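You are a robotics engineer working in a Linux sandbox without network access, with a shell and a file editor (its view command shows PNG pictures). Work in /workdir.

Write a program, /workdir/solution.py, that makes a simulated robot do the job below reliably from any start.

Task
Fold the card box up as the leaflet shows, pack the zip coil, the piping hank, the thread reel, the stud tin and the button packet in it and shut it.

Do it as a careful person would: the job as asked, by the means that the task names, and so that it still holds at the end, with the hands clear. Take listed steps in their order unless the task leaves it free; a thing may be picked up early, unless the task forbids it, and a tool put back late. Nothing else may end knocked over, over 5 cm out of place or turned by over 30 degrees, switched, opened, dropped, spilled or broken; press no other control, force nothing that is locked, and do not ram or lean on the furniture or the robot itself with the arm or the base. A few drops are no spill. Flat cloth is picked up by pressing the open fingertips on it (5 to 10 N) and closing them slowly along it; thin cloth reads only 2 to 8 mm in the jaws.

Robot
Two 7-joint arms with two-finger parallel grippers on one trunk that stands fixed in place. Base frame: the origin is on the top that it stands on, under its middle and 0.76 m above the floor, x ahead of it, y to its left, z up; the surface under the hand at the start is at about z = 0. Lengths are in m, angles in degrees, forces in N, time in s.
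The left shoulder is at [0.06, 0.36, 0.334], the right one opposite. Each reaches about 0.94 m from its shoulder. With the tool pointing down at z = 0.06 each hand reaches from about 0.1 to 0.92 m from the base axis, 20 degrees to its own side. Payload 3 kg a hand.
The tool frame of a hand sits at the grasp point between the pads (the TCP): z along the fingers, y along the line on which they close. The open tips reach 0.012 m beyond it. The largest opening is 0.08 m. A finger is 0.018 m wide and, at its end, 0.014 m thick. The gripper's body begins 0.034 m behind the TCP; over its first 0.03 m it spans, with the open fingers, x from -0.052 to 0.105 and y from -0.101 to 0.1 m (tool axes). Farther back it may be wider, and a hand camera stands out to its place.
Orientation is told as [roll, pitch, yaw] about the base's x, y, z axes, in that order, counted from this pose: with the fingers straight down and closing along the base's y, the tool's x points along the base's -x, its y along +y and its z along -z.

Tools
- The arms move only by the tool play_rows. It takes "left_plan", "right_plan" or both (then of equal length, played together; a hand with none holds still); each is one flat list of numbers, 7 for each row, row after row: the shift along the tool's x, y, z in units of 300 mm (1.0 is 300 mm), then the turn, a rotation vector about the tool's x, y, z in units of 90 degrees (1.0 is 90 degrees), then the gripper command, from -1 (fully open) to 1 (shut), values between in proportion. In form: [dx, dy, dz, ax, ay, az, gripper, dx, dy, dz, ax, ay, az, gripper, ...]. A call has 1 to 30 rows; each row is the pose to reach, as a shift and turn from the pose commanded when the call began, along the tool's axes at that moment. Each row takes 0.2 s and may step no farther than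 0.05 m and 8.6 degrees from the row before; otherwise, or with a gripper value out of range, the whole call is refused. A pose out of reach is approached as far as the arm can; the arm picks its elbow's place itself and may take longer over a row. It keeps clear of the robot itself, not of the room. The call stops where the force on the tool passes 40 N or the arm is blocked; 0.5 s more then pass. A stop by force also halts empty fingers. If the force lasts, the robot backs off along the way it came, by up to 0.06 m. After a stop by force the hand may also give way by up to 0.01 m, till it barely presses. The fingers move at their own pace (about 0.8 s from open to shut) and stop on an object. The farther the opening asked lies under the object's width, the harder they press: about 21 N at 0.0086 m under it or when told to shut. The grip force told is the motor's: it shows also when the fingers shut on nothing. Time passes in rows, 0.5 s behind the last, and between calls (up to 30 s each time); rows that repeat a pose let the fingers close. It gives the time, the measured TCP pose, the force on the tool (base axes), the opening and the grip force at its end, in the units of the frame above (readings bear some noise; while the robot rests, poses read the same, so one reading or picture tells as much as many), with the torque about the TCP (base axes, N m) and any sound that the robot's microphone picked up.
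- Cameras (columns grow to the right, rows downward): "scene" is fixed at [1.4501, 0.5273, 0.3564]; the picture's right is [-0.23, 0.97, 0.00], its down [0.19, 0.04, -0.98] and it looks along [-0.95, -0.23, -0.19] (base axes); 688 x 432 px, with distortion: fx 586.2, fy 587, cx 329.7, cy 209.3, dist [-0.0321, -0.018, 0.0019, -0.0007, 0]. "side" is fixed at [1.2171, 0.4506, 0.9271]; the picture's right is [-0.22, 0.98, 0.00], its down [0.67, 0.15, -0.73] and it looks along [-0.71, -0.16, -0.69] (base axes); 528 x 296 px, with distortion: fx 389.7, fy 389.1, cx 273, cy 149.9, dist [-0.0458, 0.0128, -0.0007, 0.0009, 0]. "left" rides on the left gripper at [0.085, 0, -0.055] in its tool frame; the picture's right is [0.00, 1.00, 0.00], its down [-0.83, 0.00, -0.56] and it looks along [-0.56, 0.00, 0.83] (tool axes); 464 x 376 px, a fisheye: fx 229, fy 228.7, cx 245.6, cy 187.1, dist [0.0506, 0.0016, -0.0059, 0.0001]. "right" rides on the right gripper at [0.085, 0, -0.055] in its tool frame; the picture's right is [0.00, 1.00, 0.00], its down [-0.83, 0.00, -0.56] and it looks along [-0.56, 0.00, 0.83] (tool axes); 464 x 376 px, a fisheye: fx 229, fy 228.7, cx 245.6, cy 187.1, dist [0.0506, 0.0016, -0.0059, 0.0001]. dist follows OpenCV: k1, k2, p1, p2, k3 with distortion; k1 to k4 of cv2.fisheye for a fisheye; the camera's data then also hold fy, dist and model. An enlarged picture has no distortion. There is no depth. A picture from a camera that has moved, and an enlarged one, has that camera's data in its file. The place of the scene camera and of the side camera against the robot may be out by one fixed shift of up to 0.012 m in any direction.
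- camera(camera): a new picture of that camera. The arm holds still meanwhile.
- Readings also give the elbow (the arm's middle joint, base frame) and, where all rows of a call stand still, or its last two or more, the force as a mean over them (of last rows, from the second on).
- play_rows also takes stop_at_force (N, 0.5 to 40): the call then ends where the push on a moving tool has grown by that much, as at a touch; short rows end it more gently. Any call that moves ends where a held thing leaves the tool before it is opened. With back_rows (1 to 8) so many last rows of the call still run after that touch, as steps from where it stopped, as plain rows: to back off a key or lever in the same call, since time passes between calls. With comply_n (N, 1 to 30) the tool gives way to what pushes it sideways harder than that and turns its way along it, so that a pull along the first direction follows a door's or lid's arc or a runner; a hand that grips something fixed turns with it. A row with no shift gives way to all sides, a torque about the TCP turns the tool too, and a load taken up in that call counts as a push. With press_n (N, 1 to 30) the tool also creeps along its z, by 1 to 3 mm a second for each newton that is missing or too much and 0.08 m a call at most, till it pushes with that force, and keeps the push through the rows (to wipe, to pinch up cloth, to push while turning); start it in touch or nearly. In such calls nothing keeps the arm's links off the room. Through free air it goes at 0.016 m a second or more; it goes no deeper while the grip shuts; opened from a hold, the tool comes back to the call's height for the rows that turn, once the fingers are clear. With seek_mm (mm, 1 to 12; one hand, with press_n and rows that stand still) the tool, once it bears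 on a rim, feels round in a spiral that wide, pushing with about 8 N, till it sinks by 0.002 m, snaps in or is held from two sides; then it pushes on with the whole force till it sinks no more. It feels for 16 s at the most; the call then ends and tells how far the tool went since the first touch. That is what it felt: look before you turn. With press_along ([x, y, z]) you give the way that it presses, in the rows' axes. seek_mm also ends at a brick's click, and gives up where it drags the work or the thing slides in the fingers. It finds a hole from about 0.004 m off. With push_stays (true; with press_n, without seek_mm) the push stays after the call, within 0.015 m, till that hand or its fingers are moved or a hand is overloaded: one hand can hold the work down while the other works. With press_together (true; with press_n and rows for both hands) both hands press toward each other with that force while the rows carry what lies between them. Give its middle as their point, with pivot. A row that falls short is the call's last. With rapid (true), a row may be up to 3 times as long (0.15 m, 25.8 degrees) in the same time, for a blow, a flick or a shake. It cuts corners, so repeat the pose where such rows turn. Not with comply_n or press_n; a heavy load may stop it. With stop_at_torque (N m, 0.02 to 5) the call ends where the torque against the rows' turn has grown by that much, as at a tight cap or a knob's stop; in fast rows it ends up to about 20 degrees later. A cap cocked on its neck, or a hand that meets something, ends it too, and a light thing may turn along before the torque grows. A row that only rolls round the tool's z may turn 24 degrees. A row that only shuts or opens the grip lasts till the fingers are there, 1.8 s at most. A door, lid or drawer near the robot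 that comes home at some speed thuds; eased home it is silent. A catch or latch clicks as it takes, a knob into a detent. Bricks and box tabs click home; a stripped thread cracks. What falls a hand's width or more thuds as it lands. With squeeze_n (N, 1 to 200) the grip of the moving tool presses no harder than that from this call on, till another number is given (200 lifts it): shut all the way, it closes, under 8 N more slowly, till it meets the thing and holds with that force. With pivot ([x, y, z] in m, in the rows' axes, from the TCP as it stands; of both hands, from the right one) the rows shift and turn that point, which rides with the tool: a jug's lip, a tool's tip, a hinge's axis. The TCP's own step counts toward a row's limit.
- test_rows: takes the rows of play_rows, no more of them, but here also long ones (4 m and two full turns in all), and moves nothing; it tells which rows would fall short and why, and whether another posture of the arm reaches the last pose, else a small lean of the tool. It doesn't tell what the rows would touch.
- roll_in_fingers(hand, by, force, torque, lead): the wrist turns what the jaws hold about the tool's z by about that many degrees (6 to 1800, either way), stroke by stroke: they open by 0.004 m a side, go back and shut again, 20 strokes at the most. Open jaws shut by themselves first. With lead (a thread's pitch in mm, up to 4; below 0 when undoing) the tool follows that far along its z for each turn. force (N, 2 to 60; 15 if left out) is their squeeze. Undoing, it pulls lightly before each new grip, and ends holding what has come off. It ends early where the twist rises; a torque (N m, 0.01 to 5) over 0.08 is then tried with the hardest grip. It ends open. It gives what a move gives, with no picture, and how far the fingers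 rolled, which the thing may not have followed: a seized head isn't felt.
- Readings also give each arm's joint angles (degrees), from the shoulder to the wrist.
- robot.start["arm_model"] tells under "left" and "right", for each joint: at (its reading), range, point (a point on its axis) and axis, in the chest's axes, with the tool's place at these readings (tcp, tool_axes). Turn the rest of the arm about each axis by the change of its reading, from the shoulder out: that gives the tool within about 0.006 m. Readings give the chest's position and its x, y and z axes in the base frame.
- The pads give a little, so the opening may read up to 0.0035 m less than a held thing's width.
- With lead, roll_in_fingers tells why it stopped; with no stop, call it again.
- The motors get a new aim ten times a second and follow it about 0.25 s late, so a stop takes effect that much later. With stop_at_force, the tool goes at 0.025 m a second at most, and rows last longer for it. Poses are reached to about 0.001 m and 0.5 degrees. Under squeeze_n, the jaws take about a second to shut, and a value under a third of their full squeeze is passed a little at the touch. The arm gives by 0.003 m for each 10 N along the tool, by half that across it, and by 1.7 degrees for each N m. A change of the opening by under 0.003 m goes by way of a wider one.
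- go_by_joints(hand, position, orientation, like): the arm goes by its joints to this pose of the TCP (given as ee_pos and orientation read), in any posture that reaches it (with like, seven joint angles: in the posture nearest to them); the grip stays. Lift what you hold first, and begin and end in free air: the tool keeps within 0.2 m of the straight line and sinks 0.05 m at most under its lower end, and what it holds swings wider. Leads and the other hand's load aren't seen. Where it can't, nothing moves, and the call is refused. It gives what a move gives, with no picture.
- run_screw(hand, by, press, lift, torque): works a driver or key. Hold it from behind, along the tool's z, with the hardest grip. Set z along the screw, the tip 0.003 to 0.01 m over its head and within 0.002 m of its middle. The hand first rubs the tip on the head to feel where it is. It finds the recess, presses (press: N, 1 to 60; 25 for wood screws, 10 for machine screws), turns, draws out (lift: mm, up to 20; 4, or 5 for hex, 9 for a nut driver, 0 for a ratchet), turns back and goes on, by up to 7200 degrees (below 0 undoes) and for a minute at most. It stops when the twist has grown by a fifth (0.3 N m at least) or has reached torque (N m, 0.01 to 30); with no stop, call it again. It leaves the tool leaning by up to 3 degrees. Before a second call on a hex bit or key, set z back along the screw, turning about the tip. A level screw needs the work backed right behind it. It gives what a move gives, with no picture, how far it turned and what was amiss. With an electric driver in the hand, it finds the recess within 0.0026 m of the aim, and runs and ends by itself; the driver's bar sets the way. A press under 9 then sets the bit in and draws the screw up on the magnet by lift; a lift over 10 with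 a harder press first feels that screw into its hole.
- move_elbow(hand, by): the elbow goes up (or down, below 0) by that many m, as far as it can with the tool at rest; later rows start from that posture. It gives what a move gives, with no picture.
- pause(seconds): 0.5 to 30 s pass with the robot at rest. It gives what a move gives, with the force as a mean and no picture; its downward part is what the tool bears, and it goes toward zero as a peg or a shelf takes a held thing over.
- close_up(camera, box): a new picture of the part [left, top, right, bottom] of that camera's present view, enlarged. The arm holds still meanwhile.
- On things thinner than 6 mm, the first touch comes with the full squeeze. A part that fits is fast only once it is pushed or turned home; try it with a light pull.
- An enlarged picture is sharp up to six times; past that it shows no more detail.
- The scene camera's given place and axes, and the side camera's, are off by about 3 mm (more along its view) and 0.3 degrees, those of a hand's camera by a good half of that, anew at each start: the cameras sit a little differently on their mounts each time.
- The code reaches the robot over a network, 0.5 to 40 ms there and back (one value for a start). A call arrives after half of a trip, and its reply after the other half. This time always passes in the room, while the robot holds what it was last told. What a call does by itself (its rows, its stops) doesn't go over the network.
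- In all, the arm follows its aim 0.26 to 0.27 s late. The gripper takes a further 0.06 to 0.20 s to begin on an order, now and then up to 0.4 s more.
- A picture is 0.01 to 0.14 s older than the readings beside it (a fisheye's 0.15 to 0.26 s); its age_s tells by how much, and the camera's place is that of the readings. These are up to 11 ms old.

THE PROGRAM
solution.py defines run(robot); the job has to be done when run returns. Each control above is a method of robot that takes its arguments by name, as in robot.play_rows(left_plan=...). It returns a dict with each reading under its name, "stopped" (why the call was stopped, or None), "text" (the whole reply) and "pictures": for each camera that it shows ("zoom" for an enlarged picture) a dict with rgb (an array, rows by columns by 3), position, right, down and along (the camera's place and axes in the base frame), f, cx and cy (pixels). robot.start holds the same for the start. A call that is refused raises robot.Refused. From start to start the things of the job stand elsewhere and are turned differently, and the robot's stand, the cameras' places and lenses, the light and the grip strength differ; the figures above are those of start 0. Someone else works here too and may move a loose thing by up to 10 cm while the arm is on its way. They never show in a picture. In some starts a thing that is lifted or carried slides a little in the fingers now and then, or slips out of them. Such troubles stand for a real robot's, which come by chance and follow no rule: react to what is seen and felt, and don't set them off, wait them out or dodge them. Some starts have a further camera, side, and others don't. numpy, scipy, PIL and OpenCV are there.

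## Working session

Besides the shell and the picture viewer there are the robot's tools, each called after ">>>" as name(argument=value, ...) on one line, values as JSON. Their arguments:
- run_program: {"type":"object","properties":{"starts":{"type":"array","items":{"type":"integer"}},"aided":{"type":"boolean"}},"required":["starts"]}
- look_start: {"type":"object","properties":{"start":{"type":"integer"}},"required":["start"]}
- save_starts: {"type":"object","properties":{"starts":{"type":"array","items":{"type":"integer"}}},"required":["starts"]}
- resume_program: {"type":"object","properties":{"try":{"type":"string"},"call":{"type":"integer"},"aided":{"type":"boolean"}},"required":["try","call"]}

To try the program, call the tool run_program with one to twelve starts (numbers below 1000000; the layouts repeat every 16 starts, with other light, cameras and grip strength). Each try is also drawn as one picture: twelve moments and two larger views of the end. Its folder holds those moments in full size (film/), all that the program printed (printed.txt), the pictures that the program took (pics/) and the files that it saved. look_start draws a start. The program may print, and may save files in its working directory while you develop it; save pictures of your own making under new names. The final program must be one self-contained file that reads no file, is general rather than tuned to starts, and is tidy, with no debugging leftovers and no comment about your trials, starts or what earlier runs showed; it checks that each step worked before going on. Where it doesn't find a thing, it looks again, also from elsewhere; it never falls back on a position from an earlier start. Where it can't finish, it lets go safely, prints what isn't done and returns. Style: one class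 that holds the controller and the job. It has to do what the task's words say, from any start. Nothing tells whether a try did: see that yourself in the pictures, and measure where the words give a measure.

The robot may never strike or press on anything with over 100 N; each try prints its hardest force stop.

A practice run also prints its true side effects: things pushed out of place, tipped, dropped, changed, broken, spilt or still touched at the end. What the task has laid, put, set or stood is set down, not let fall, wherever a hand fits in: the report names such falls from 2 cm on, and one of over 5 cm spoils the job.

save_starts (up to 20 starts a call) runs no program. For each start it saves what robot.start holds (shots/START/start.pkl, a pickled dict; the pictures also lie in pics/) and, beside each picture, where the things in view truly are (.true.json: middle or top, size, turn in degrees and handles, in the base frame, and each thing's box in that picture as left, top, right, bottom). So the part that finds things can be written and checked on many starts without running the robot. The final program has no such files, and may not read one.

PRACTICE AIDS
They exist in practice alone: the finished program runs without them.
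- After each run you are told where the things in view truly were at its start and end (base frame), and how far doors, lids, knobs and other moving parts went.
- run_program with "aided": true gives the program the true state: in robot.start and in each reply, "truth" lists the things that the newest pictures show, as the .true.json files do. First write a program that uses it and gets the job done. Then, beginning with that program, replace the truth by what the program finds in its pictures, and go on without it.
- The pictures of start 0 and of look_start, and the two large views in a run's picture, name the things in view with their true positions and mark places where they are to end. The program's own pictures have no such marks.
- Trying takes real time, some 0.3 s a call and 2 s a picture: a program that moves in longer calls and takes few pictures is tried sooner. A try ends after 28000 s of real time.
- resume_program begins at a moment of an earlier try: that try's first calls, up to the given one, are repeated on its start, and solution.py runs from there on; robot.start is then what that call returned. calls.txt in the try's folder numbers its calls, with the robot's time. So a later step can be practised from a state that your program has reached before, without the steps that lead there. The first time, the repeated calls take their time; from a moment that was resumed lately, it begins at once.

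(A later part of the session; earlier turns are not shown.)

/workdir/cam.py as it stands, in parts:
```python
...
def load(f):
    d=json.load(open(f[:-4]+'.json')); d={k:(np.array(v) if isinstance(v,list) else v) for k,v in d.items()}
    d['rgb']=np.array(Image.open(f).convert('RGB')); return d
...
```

View /workdir/w/m.png

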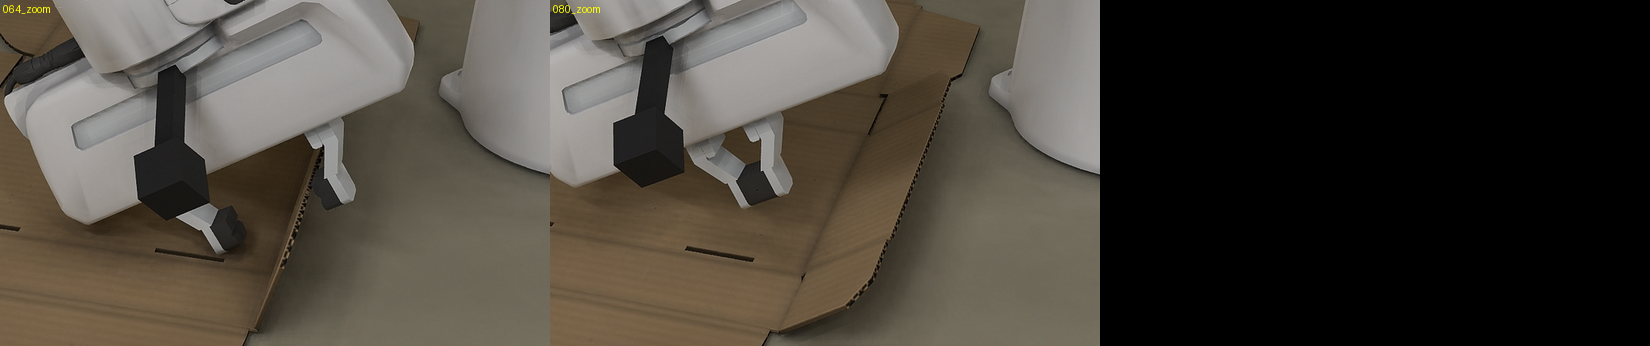

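```bash
cd /workdir && cat lib.py && cat cam.py && cat mont.py && ls runs
```

```text
import numpy as np, time, json
from scipy.spatial.transform import Rotation as Rot
R0=np.diag([-1.,1.,-1.])
def ori2R(o): return Rot.from_euler('xyz',o,degrees=True).as_matrix()@R0
def R2ori(R): return Rot.from_matrix(R@R0).as_euler('xyz',degrees=True)
def rot(axis,deg):
    a=np.asarray(axis,float); return Rot.from_rotvec(a/np.linalg.norm(a)*np.radians(deg)).as_matrix()
class B:
    def __init__(s,robot):
        s.r=robot; s.last=dict(robot.start); s.cmd={}; s.g={}; s.T={}
        for h in ('left','right'):
            s.sync(h); s.g[h]=1-2*min(0.08,s.last[h+'_grip_width'])/0.08
        s.note(robot.start)
    def note(s,r):
        s.last.update(r)
        tr=r.get('truth')
        if tr:
            for t in (tr['things'] if isinstance(tr,dict) and 'things' in tr else tr): s.T[t['name']]=t
        return r
    def pose(s,h): return np.array(s.last[h+'_ee_pos']),ori2R(s.last[h+'_orientation'])
    def sync(s,h): s.cmd[h]=s.pose(h)
    def play(s,paths,**kw):
        n=max(len(p) for p in paths.values())
        for i in range(0,n,30):
            a={}; end={}
            for h,p in paths.items():
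                p=list(p)+[p[-1]]*(n-len(p)); p=p[i:i+30]; p0,R=s.cmd[h]; rows=[]
                for q,Q,g in p:
                    rows+=list(R.T@(q-p0)/0.3)+list(Rot.from_matrix(R.T@Q).as_rotvec()/(np.pi/2))+[g]
                a[h+'_plan']=[float(x) for x in rows]; end[h]=p[-1]
            r=s.note(s.r.play_rows(**a,**kw))
            for h in paths:
                s.g[h]=end[h][2]
                if r['stopped'] or 'press_n' in kw or 'comply_n' in kw: s.sync(h)
                else: s.cmd[h]=(np.array(end[h][0]),end[h][1])
            for l in r['text'].split('\n'):
                if 'out of reach' in l or 'heard' in l or 'sound' in l: print('!!',l[:200])
            if r['stopped']: print('STOP',r['stopped'][:90]); break
        return r
    def path(s,h,wps,step=0.04,turn=8.0):
        p,R=s.cmd[h]; g=s.g[h]; out=[]
        for w in wps:
            q=p if w[0] is None else np.array(w[0],float); Q=R if len(w)<2 or w[1] is None else w[1]
            if len(w)>2 and w[2] is not None: g=w[2]
            st=w[3] if len(w)>3 else step
            rv=Rot.from_matrix(R.T@Q).as_rotvec()
            n=max(1,int(np.ceil(max(np.linalg.norm(q-p)/st,np.degrees(np.linalg.norm(rv))/turn))))
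            for k in range(1,n+1): out.append((p+(q-p)*k/n,R@Rot.from_rotvec(rv*k/n).as_matrix(),g))
            p,R=q,Q
        return out
    def go(s,h,*wps,step=0.04,**kw): return s.play({h:s.path(h,wps,step)},**kw)
    def show(s,h,tag='',q=False):
        L=s.last; print(tag,h[0],'p',L[h+'_ee_pos'],'o',L[h+'_orientation'],'F',L[h+'_force'],'w',L[h+'_grip_width'],L[h+'_grasp_force'],*(('q',L[h+'_joint angles']) if q else ()))
    def ang(s,tag=''):
        b=s.T['card box']; print(tag,'box',b['centre'],b['yaw'],b['tilt'],{n[9:]:t['now'] for n,t in s.T.items() if n.startswith('card box') and 'now' in t and abs(t['now'])>0.5})
    def frame(s):
        b=s.T['card box']; return np.array([b['centre'][0],b['centre'][1],0.]),rot([0,0,1],b['yaw']-90)
    def test(s,h,*wps):
        p0,R=s.cmd[h]; rows=[]
        for q,Q in wps:
            rows+=list(R.T@(np.array(q)-p0)/0.3)+list(Rot.from_matrix(R.T@Q).as_rotvec()/(np.pi/2))+[s.g[h]]
        return s.r.test_rows(**{h+'_plan':[float(x) for x in rows]})
def gw(w): return 1-2*w/0.08
def short(r): return ' | '.join(l for l in r['text'].split('\n') if not l.startswith(('left_','right_','chest','time')))
def yawR(d): return rot([0,0,1],d)@R0
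def press(b,h,N,k=2500.):
    for i in range(4):
        f=b.last[h+'_force'][2]
        if abs(f-N)<2: break
        b.go(h,(b.cmd[h][0]-[0,0,np.clip((N-f)/k,-0.006,0.006)],),step=0.002)
import numpy as np, cv2, json, glob
from PIL import Image
def load(f):
    d=json.load(open(f[:-4]+'.json')); d={k:(np.array(v) if isinstance(v,list) else v) for k,v in d.items()}
    d['rgb']=np.array(Image.open(f).convert('RGB')); return d
def project(pic,P):
    d=np.asarray(P,float)-pic['position']
    x,y,z=d@pic['right'],d@pic['down'],d@pic['along']
    k=pic.get('dist')
    if pic.get('model')=='fisheye':
        r=np.hypot(x,y)+1e-12; t=np.arctan2(r,z); t2=t*t
        s=t*(1+t2*(k[0]+t2*(k[1]+t2*(k[2]+t2*k[3]))))/r; a,b=x*s,y*s
    else:
        z=np.maximum(z,1e-6); a,b=x/z,y/z
        if k is not None:
            r2=np.minimum(a*a+b*b,2); g=1+r2*(k[0]+r2*(k[1]+r2*k[4]))
            a,b=a*g+2*k[2]*a*b+k[3]*(r2+2*a*a),b*g+k[2]*(r2+2*b*b)+2*k[3]*a*b
    return np.stack([pic['f']*a+pic['cx'],pic.get('fy',pic['f'])*b+pic['cy']],-1)
def ortho(pic,c,yaw,us,vs,z):
    a=np.radians(yaw);U,V=np.meshgrid(us,vs)
    P=np.stack([c[0]+U*np.cos(a)-V*np.sin(a),c[1]+U*np.sin(a)+V*np.cos(a),np.full_like(U,z)],-1)
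    px=project(pic,P).astype(np.float32)
    h,w=pic['rgb'].shape[:2]
    ok=(px[...,0]>=0)&(px[...,0]<w-1)&(px[...,1]>=0)&(px[...,1]<h-1)
    return cv2.remap(pic['rgb'],px[...,0],px[...,1],cv2.INTER_LINEAR),ok
import sys,glob
from PIL import Image,ImageDraw
def mont(fs,out,cols=3,scale=1.0):
    ims=[Image.open(f).convert('RGB') for f in fs]
    ims=[m.resize((int(m.width*scale),int(m.height*scale)),Image.LANCZOS) for m in ims]
    w=max(m.width for m in ims);h=max(m.height for m in ims)
    W=Image.new('RGB',(w*cols,h*((len(ims)+cols-1)//cols)))
    for i,m in enumerate(ims):
        ImageDraw.Draw(m).text((3,3),fs[i].split('/')[-1][:-4],fill=(255,255,0))
        W.paste(m,((i%cols)*w,(i//cols)*h))
    W.save(out)
if __name__=='__main__':
    mont(sys.argv[3:],'w/m.png',int(sys.argv[1]),float(sys.argv[2]))
002_start3
003_start4
004_start0
005_start0
005_start4
006_start4
007_start4
008_start4
009_start4
010_start4
011_start4
012_start4
013_start4
014_start4
015_start4
016_start4
017_start4
```

View /workdir/start0/pics/000_side.png

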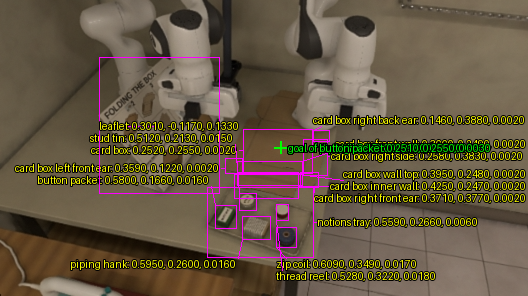

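View /workdir/start0/pics/000_scene.png

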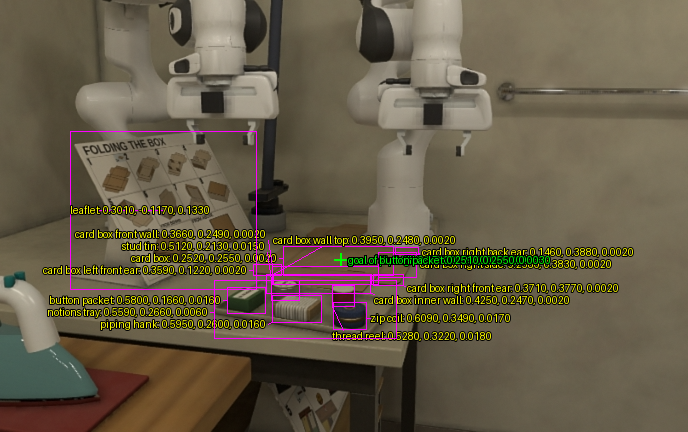

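```bash
cd /workdir && ls w shots/0 shots/0/pics runs/002_start3 runs/002_start3/pics runs/017_start4 && cat runs/017_start4/calls.txt | tail -20 | cut -c1-220; cat e.py
```

```text
runs/002_start3:
calls.txt
film
film.png
pics
printed.txt
solution.py

runs/002_start3/pics:
000_left.json
000_left.png
000_right.json
000_right.png
000_scene.json
000_scene.png
000_side.json
000_side.png
001_zoom.json
001_zoom.png
002_zoom.json
002_zoom.png
003_zoom.json
003_zoom.png
004_zoom.json
004_zoom.png
005_zoom.json
005_zoom.png
006_zoom.json
006_zoom.png
007_zoom.json
007_zoom.png
008_zoom.json
008_zoom.png
009_zoom.json
009_zoom.png
010_zoom.json
010_zoom.png
011_zoom.json
011_zoom.png

runs/017_start4:
calls.txt
film
film.png
pics
printed.txt
solution.py

shots/0:
pics
start.pkl

shots/0/pics:
000_left.json
000_left.png
000_left.true.json
000_right.json
000_right.png
000_right.true.json
000_scene.json
000_scene.png
000_scene.true.json
000_side.json
000_side.png
000_side.true.json

w:
m.png
m0.png
m1.png
o.png
50 93.7 s play_rows
51 94.6 s play_rows
52 95.5 s play_rows
53 97.2 s play_rows
54 98.3 s play_rows
55 103.1 s play_rows
56 104.6 s pause
57 107.1 s play_rows
58 108.6 s pause
59 111.2 s play_rows
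60 112.7 s pause
61 112.7 s close_up
62 114.1 s play_rows
63 115.6 s pause
64 116.9 s play_rows
65 118.4 s pause
66 119.8 s play_rows
67 121.2 s pause
68 122.4 s play_rows
69 123.9 s pause
def run(robot):
    b=B(robot); h='right'
    b.note(robot.camera(camera='side')); b.ang()
    c,F=b.frame()
    P=lambda u,v,z: c+F@np.array([u,v,z])
    u=0.07
    def ang(): return b.T['card box right side']['now']
    def lift(w,vedge,wend,sq,N,roll,tilt):
        ax=F[:,0]; R=rot(ax,tilt)@F@yawR(180); v=vedge+0.004-w/2
        b.go(h,(P(u,v,0.07),R,gw(w)),(P(u,v,0.025),None,None,0.01),(P(u,v,0.0148),None,None,0.003))
        p=b.cmd[h][0]; piv=P(u,v-w/2+0.003-0.013,0.003)
        rows=[(p,R,gw(w))]*4+[(p,R,gw(wend))]*6
        for a in np.linspace(0,roll,21)[1:]:
            Q=rot(ax,a); rows.append((piv+Q@(p-piv),Q@R,gw(wend)))
        r=b.play({h:rows},squeeze_n=sq,press_n=N,press_along=list(R.T@[0,0,-1.])); b.show(h,'rolled'); b.ang()
    def free():
        b.go(h,(b.pose(h)[0]+[0,0,0.004],),step=0.004)
        w=b.last[h+'_grip_width'];p,R=b.cmd[h]; yd=R[:,1]*np.sign(R[:,1]@F[:,1])
        b.go(h,(p+yd*(0.07-w)/2,)); b.go(h,(None,None,gw(0.07))); b.go(h,(b.cmd[h][0]+[0,0,0.05],)); b.ang('released')
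    th=np.radians(ang())
    lift(0.078,0.1015+0.053*np.cos(th)+0.001,0.035,10,22,33,0)
    b.note(robot.close_up(camera='scene',box=[330,180,470,290]))
    free()
    c,F=b.frame(); th=ang(); ax=F[:,0]
    if th<33: return
    def at(t,d=0.036,u=0.06):
        Q=rot(ax,t-90); return P(u,0.1015,0.0015)+Q@np.array([0,0,d+0.012]),Q@F@yawR(180)
    t0=max(th,70)
    p,R=at(t0); p=at(th,0.026)[0]
    b.go(h,(p+[0,0,0.04],R,gw(0.05)),(p,None,None,0.01))
    b.go(h,(None,None,1),squeeze_n=200); b.show(h,'pinch'); b.ang()
    for tt in (90,105,120):
        b.go(h,*[at(a,0.028) for a in np.linspace(t0,tt,10)],step=0.005); b.note(robot.pause(seconds=1)); b.show(h,tt); print('   T',b.last['right_torque']); b.ang(); t0=tt
    b.note(robot.close_up(camera='scene',box=[330,180,470,290]))
    for tt in (110,100,90):
        b.go(h,*[at(a,0.028) for a in np.linspace(t0,tt,4)],step=0.005); b.note(robot.pause(seconds=1)); b.show(h,tt); print('   T',b.last['right_torque']); b.ang(); t0=tt
    b.go(h,(None,None,gw(0.04))); b.ang('released');b.note(robot.pause(seconds=1)); b.show(h);print('   T',b.last['right_torque'])
```

```bash
cd /workdir && python3 -c "
import pickle,json,numpy as np
s=pickle.load(open('shots/0/start.pkl','rb'))
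print([k for k in s.keys()])
print(json.dumps(s['arm_model'],default=lambda x:np.asarray(x).tolist())[:3000])
print(s['text'][:1500])
"; cat shots/0/pics/000_side.true.json | head -c 5000
```

```text
['stopped', 'text', 'time', 'left_ee_pos', 'left_orientation', 'left_force', 'left_torque', 'left_grip_width', 'left_grasp_force', 'left_joint angles', 'left_elbow', 'right_ee_pos', 'right_orientation', 'right_force', 'right_torque', 'right_grip_width', 'right_grasp_force', 'right_joint angles', 'right_elbow', 'chest position', 'chest axes', 'pictures', 'arm_model']
{"left": {"at": [-21.12, -33.08, 4.62, 162.3, 3.26, 50.74, -19.28], "range": [[-164.0, 164.0], [-99.0, 99.0], [-164.0, 164.0], [6.0, 174.0], [-164.0, 164.0], [-33.0, 179.0], [-209.0, 119.0]], "point": [[0.06, 0.36, 0.0], [0.06, 0.36, 0.0], [-0.1009, 0.2979, 0.2648], [-0.0342, 0.3165, 0.3097], [0.2971, 0.4276, 0.1304], [0.2971, 0.4276, 0.1304], [0.3802, 0.4567, 0.0234]], "axis": [[0.0, 0.0, -1.0], [-0.3603, 0.9328, 0.0], [0.5091, 0.1966, -0.838], [-0.2962, 0.9541, 0.0439], [-0.7307, -0.256, 0.6329], [-0.3307, 0.9438, 0.0], [0.0, 0.0, 1.0]], "slides": [false, false, false, false, false, false, false], "tcp": [0.3802, 0.4567, -0.0766], "tool_axes": [[-1.0, -0.0005, 0.0], [-0.0005, 1.0, 0.0], [0.0, 0.0, -1.0]]}, "right": {"at": [43.22, 14.1, 4.32, 108.14, -1.24, 57.81, 48.05], "range": [[-164.0, 164.0], [-99.0, 99.0], [-164.0, 164.0], [6.0, 174.0], [-164.0, 164.0], [-33.0, 179.0], [-209.0, 119.0]], "point": [[0.06, -0.36, 0.0], [0.06, -0.36, 0.0], [0.1161, -0.3073, 0.3065], [0.17, -0.2481, 0.2865], [0.4178, 0.0251, 0.1517], [0.4178, 0.0251, 0.1517], [0.4766, 0.0906, 0.0447]], "axis": [[0.0, 0.0, 1.0], [-0.6847, 0.7288, 0.0], [0.1775, 0.1668, 0.9699], [-0.7361, 0.6767, 0.0184], [0.5655, 0.6296, -0.5328], [-0.7439, 0.6683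, 0.0], [0.0, 0.0, -1.0]], "slides": [false, false, false, false, false, false, false], "tcp": [0.4766, 0.0906, -0.0553], "tool_axes": [[-1.0, -0.0004, 0.0], [-0.0004, 1.0, 0.0], [0.0, 0.0, -1.0]]}}
time: 0.0
left_ee_pos: [0.38, 0.4568, 0.2575]
left_orientation: [0.0, 0.0, 0.0]
left_force: [-0.2, 0.3, -0.5]
left_torque: [-0.02, 0.01, -0.01]
left_grip_width: 0.08
left_grasp_force: 0.0
left_joint angles: [-21.1, -33.1, 4.6, 162.3, 3.3, 50.7, -19.3]
left_elbow: [-0.0327, 0.3152, 0.6432]
right_ee_pos: [0.4767, 0.0908, 0.2786]
right_orientation: [0.0, 0.0, 0.0]
right_force: [0.0, -0.2, -0.2]
right_torque: [-0.01, -0.04, 0.01]
right_grip_width: 0.08
right_grasp_force: 0.2
right_joint angles: [43.2, 14.1, 4.3, 108.1, -1.2, 57.8, 48.0]
right_elbow: [0.1713, -0.2456, 0.6196]
chest position: [-0.0, -0.0, 0.3341]
chest axes: [[1.0, 0.0004, 0.0], [-0.0004, 1.0, 0.0], [0.0, 0.0, 1.0]]
{"time_s": 0.0, "things": [{"name": "card box", "centre": [0.252, 0.255, 0.002], "size": [0.203, 0.173, 0.003], "yaw": 87.0, "tilt": 0, "foot_top_z": [0.0, 0.003], "box": [243, 129, 312, 173]}, {"name": "zip coil", "centre": [0.609, 0.349, 0.017], "size": [0.05, 0.05, 0.026], "yaw": 171.0, "tilt": 0, "foot_top_z": [0.004, 0.03], "box": [276, 227, 296, 247]}, {"name": "card box inside", "top": [0.251, 0.255, 0.003], "size": [0.176, 0.136], "yaw": 87.0}, {"name": "piping hank", "centre": [0.595, 0.26, 0.016], "size": [0.052, 0.066, 0.024], "yaw": 171.0, "tilt": 0, "foot_top_z": [0.004, 0.028], "box": [242, 216, 270, 239]}, {"name": "thread reel", "centre": [0.528, 0.322, 0.018], "size": [0.038, 0.038, 0.028], "yaw": 171.0, "tilt": 0, "foot_top_z": [0.004, 0.032], "box": [276, 204, 288, 220]}, {"name": "stud tin", "centre": [0.512, 0.213, 0.015], "size": [0.05, 0.05, 0.022], "yaw": 171.0, "tilt": 0, "foot_top_z":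 [0.004, 0.026], "box": [239, 193, 256, 210]}, {"name": "button packet", "centre": [0.58, 0.166, 0.016], "size": [0.055, 0.04, 0.024], "yaw": 171.0, "tilt": 0, "foot_top_z": [0.004, 0.028], "box": [215, 205, 236, 228]}, {"name": "card box right front ear", "centre": [0.371, 0.377, 0.002], "handles": [[0.393, 0.372, 0.002]], "moves": "turns", "axis": [-0.05, -1.0, 0.0], "pivot": [0.342, 0.379, 0.002], "now": -0.0, "shut_open": [90.0, 0.0], "box": [300, 172, 318, 187]}, {"name": "card box right side", "centre": [0.258, 0.383, 0.002], "moves": "turns", "axis": [1.0, -0.05, 0.0], "pivot": [0.257, 0.356, 0.002], "now": 0.0, "shut_open": [90.0, 0.0], "box": [303, 139, 327, 175]}, {"name": "card box left front ear", "centre": [0.359, 0.122, 0.002], "handles": [[0.382, 0.131, 0.002]], "moves": "turns", "axis": [-0.05, -1.0, 0.0], "pivot": [0.329, 0.122, 0.002], "now": -0.0, "shut_open": [90.0, 0.0], "box": [225, 158, 242, 173]}, {"name": "card box inner wall", "centre": [0.425, 0.247, 0.002], "handles": [[0.443, 0.246, 0.002]], "moves": "turns", "axis": [-0.05, -1.0, 0.0], "pivot": [0.399, 0.248, 0.002], "now": -0.0, "shut_open": [90.0, 0.0], "box": [234, 174, 298, 198]}, {"name": "card box wall top", "centre": [0.395, 0.248, 0.002], "moves": "turns", "axis": [-0.05, -1.0, 0.0], "pivot": [0.392, 0.248, 0.002], "now": -0.0, "shut_open": [90.0, 0.0], "box": [238, 172, 298, 185]}, {"name": "card box front wall", "centre": [0.366, 0.249, 0.002], "moves": "turns", "axis": [-0.05, -1.0, 0.0], "pivot": [0.339, 0.251, 0.002], "now": -0.0, "shut_open": [90.0, 0.0], "box": [237, 161, 302, 185]}, {"name": "leaflet", "centre": [0.301, -0.117, 0.133], "size": [0.42, 0.193, 0.265], "yaw": 172.0, "tilt": 0, "foot_top_z": [0.0, 0.265], "box": [99, 57, 219, 193]}, {"name": "notions tray", "centre":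 [0.559, 0.266, 0.006], "size": [0.16, 0.27, 0.012], "yaw": 171.0, "tilt": 0, "foot_top_z": [0.0, 0.012], "box": [207, 187, 313, 257]}, {"name": "card box right back ear", "centre": [0.146, 0.388, 0.002], "handles": [[0.123, 0.385, 0.002]], "moves": "turns", "axis": [0.05, 1.0, 0.0], "pivot": [0.175, 0.387, 0.002], "now": 0.0, "shut_open": [90.0, 0.0], "box": [313, 130, 329, 141]}]}
```

```bash
cd /workdir && python3 mont.py 4 0.6 runs/002_start3/pics/0*_zoom.png && python3 -c "
from PIL import Image; print(Image.open('/workdir/w/m.png').size)"
```

```text
(1648, 777)
```

View /workdir/w/m.png

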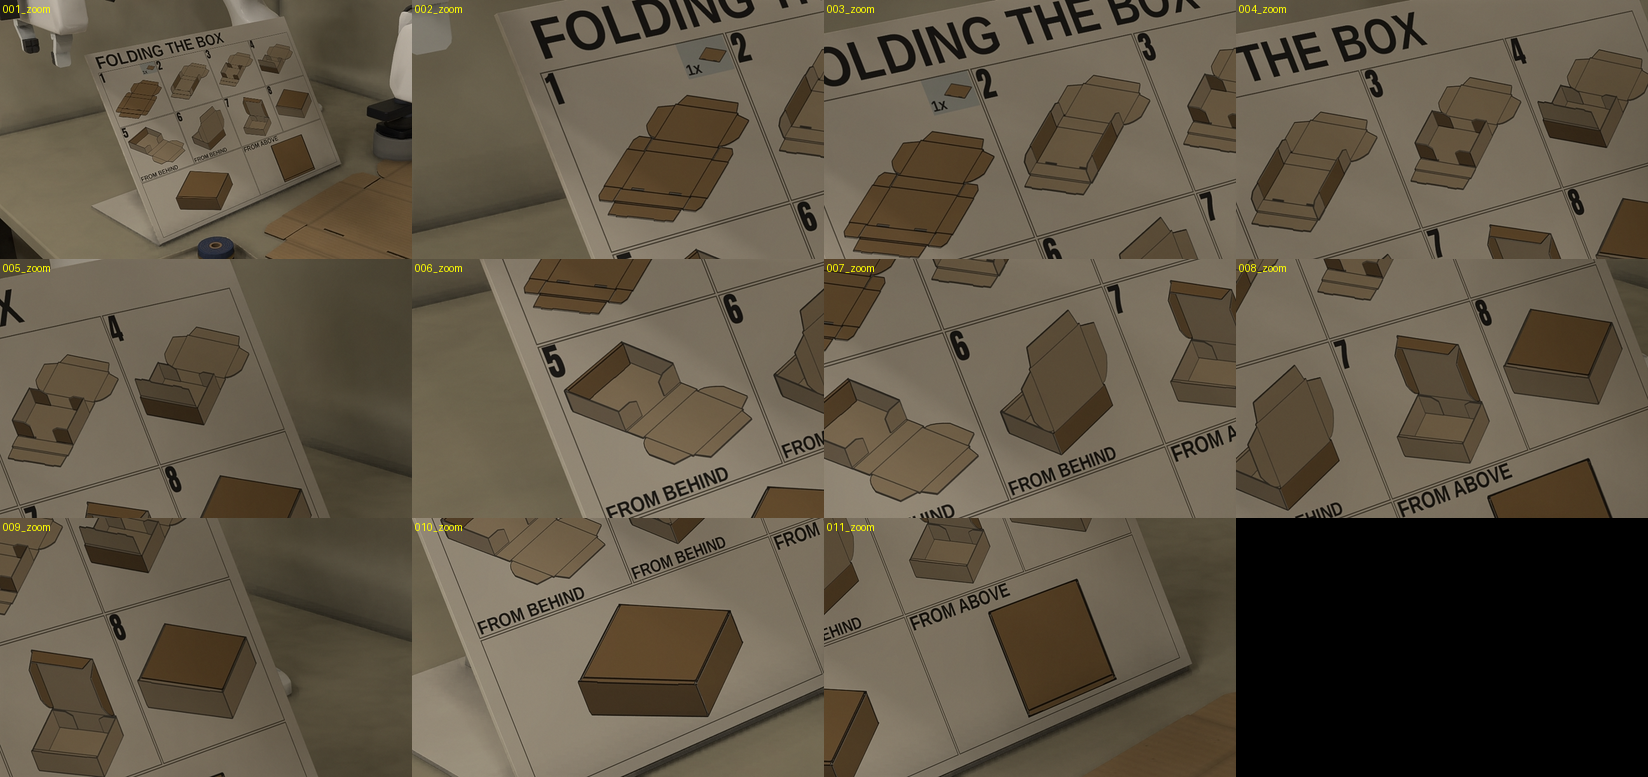

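```bash
cd /workdir && cat > lay.py <<'EOF'
import json,glob,pickle,numpy as np,cv2
from PIL import Image
def truth(i):
    T={}
    for f in glob.glob(f'shots/{i}/pics/*.true.json'):
        for t in json.load(open(f))['things']: T[t['name']]=t
    return T
def rect(u0,u1,v0,v1): return [(u0,v0),(u1,v0),(u1,v1),(u0,v1)]
POL=[rect(-86.5,86.5,-101.5,101.5),rect(86.5,139.5,-103,103),rect(139.5,146.5,-99,99),rect(146.5,197.5,-98,98),rect(-139.5,-86.5,-103,103),rect(-307,-139.5,-97.5,97.5),[(-307,-93),(-307,93),(-353,82),(-353,-82)]]
for s in(1,-1):
    POL+=[rect(-83.5,83.5,s*101.5,s*154.5),[(-146,s*97.5),(-299,s*97.5),(-281,s*143.5),(-195,s*143.5)]]
    for e in(1,-1): POL.append([(e*83.5,s*104.5),(e*143,s*104.5),(e*143,s*143),(e*124,s*153),(e*83.5,s*153)])
if __name__=='__main__':
  ims=[]
  for i in range(16):
    T=truth(i); im=np.full((440,440,3),255,np.uint8); S=400
    px=lambda x,y:(int(220-(y-0.1)*S),int(440-(x+0.25)*S))
    b=T['card box']; a=np.radians(b['yaw']-90); c=b['centre']
    for P in POL:
        q=[px(c[0]+(u*np.cos(a)-v*np.sin(a))/1e3,c[1]+(u*np.sin(a)+v*np.cos(a))/1e3) for u,v in P]
        cv2.polylines(im,[np.array(q)],True,(180,100,0),1)
    for n,col in(('leaflet',(0,0,255)),('notions tray',(0,150,0)),('piping hank',(100,100,100)),('button packet',(0,100,0)),('zip coil',(0,0,150)),('stud tin',(100,100,100)),('thread reel',(200,0,0))):
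        if n not in T: continue
        t=T[n]; a=np.radians(t['yaw']); c=t['centre']; w,h=t['size'][:2]
        q=[px(c[0]+u*np.cos(a)-v*np.sin(a),c[1]+u*np.sin(a)+v*np.cos(a)) for u,v in rect(-w/2,w/2,-h/2,h/2)]
        cv2.polylines(im,[np.array(q)],True,col,1)
    for y in(0.36,-0.36): cv2.circle(im,px(0.06,y),int(0.08*S),(0,0,0),1)
    cv2.circle(im,px(0,0),int(0.045*S),(0,0,0),1)
    cv2.line(im,px(-0.25,0.44),px(0.72,0.44),(200,200,200));cv2.line(im,px(0.72,-0.4),px(0.72,0.44),(200,200,200))
    cv2.putText(im,str(i),(5,20),0,0.6,(0,0,0),1); cv2.rectangle(im,(0,0),(439,439),(0,0,0))
    ims.append(im)
    print(i,b['centre'][:2],b['yaw']-90,'tray',T['notions tray']['centre'][:2],T['notions tray']['yaw'],'leaf',T['leaflet']['centre'][:2],T['leaflet']['yaw'],[n for n in T if not n.startswith(('card','zip','pip','thread','stud','button','leaf','notions'))])
  Image.fromarray(np.vstack([np.hstack(ims[k*4:k*4+4]) for k in range(4)])).save('w/lay.png')
EOF
python3 lay.py
```

```text
0 [0.252, 0.255] -3.0 tray [0.559, 0.266] 171.0 leaf [0.301, -0.117] 172.0 []
1 [0.25, 0.243] 5.0 tray [0.56, 0.267] -3.0 leaf [0.406, -0.085] 166.0 []
2 [0.235, 0.299] 1.0 tray [0.573, 0.203] -179.0 leaf [0.289, -0.112] 171.0 ['iron heat dial', 'iron']
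3 [0.242, 0.189] 11.0 tray [0.559, 0.185] -5.0 leaf [0.35, -0.107] -175.0 ['iron heat dial', 'swivel cord sleeve', 'iron']
4 [0.279, 0.179] 22.0 tray [0.571, 0.274] -175.0 leaf [0.391, -0.145] 172.0 ['iron heat dial']
5 [0.252, 0.215] -28.0 tray [0.553, 0.218] 2.0 leaf [0.313, -0.113] 166.0 []
6 [0.142, 0.177] 12.0 tray [0.453, 0.312] -173.0 leaf [0.313, -0.133] -175.0 ['iron heat dial', 'swivel cord sleeve', 'iron', 'iron rest']
7 [0.264, 0.223] 17.0 tray [0.651, 0.217] 29.0 leaf [0.324, -0.156] 174.0 []
8 [0.26, 0.236] -29.0 tray [0.557, 0.252] -174.0 leaf [0.374, -0.169] 166.0 ['iron heat dial', 'swivel cord sleeve', 'iron']
9 [0.23, 0.189] -1.0 tray [0.568, 0.257] 177.0 leaf [0.377, -0.113] -165.0 ['iron heat dial']
10 [0.253, 0.182] -36.0 tray [0.552, 0.215] -173.0 leaf [0.398, -0.11] -175.0 ['iron heat dial', 'swivel cord sleeve']Traceback (most recent call last):
  File "/workdir/lay.py", line 32, in <module>
    print(i,b['centre'][:2],b['yaw']-90,'tray',T['notions tray']['centre'][:2],T['notions tray']['yaw'],'leaf',T['leaflet']['centre'][:2],T['leaflet']['yaw'],[n for n in T if not n.startswith(('card','zip','pip','thread','stud','button','leaf','notions'))])
                                               ~^^^^^^^^^^^^^^^^
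KeyError: 'notions tray'
```

View /workdir/w/lay.png

```text
The path /workdir/w/lay.png does not exist. Please provide a valid path.
```

```bash
cd /workdir && sed -i "s/T\['notions tray'\]\['centre'\]\[:2\],T\['notions tray'\]\['yaw'\]/T.get('notions tray',{}).get('centre'),T.get('notions tray',{}).get('yaw')/; s/T\['leaflet'\]\['centre'\]\[:2\],T\['leaflet'\]\['yaw'\]/T.get('leaflet',{}).get('centre'),T.get('leaflet',{}).get('yaw')/" lay.py && python3 lay.py | tail -5
```

```text
11 [0.243, 0.34] 0.0 tray None None leaf [0.277, 0.01, 0.133] 180.0 []
12 [0.241, 0.289] 14.0 tray [0.653, 0.173, 0.006] -110.0 leaf [0.407, -0.137, 0.133] 170.0 ['iron heat dial']
13 [0.302, 0.236] 3.0 tray None None leaf [0.381, -0.038, 0.133] -167.0 []
14 [0.271, 0.178] -17.0 tray [0.653, 0.268, 0.006] 39.0 leaf [0.328, -0.099, 0.133] -174.0 []
15 [0.228, 0.276] 3.0 tray [0.588, 0.197, 0.006] -143.0 leaf [0.344, -0.152, 0.133] -161.0 []
```

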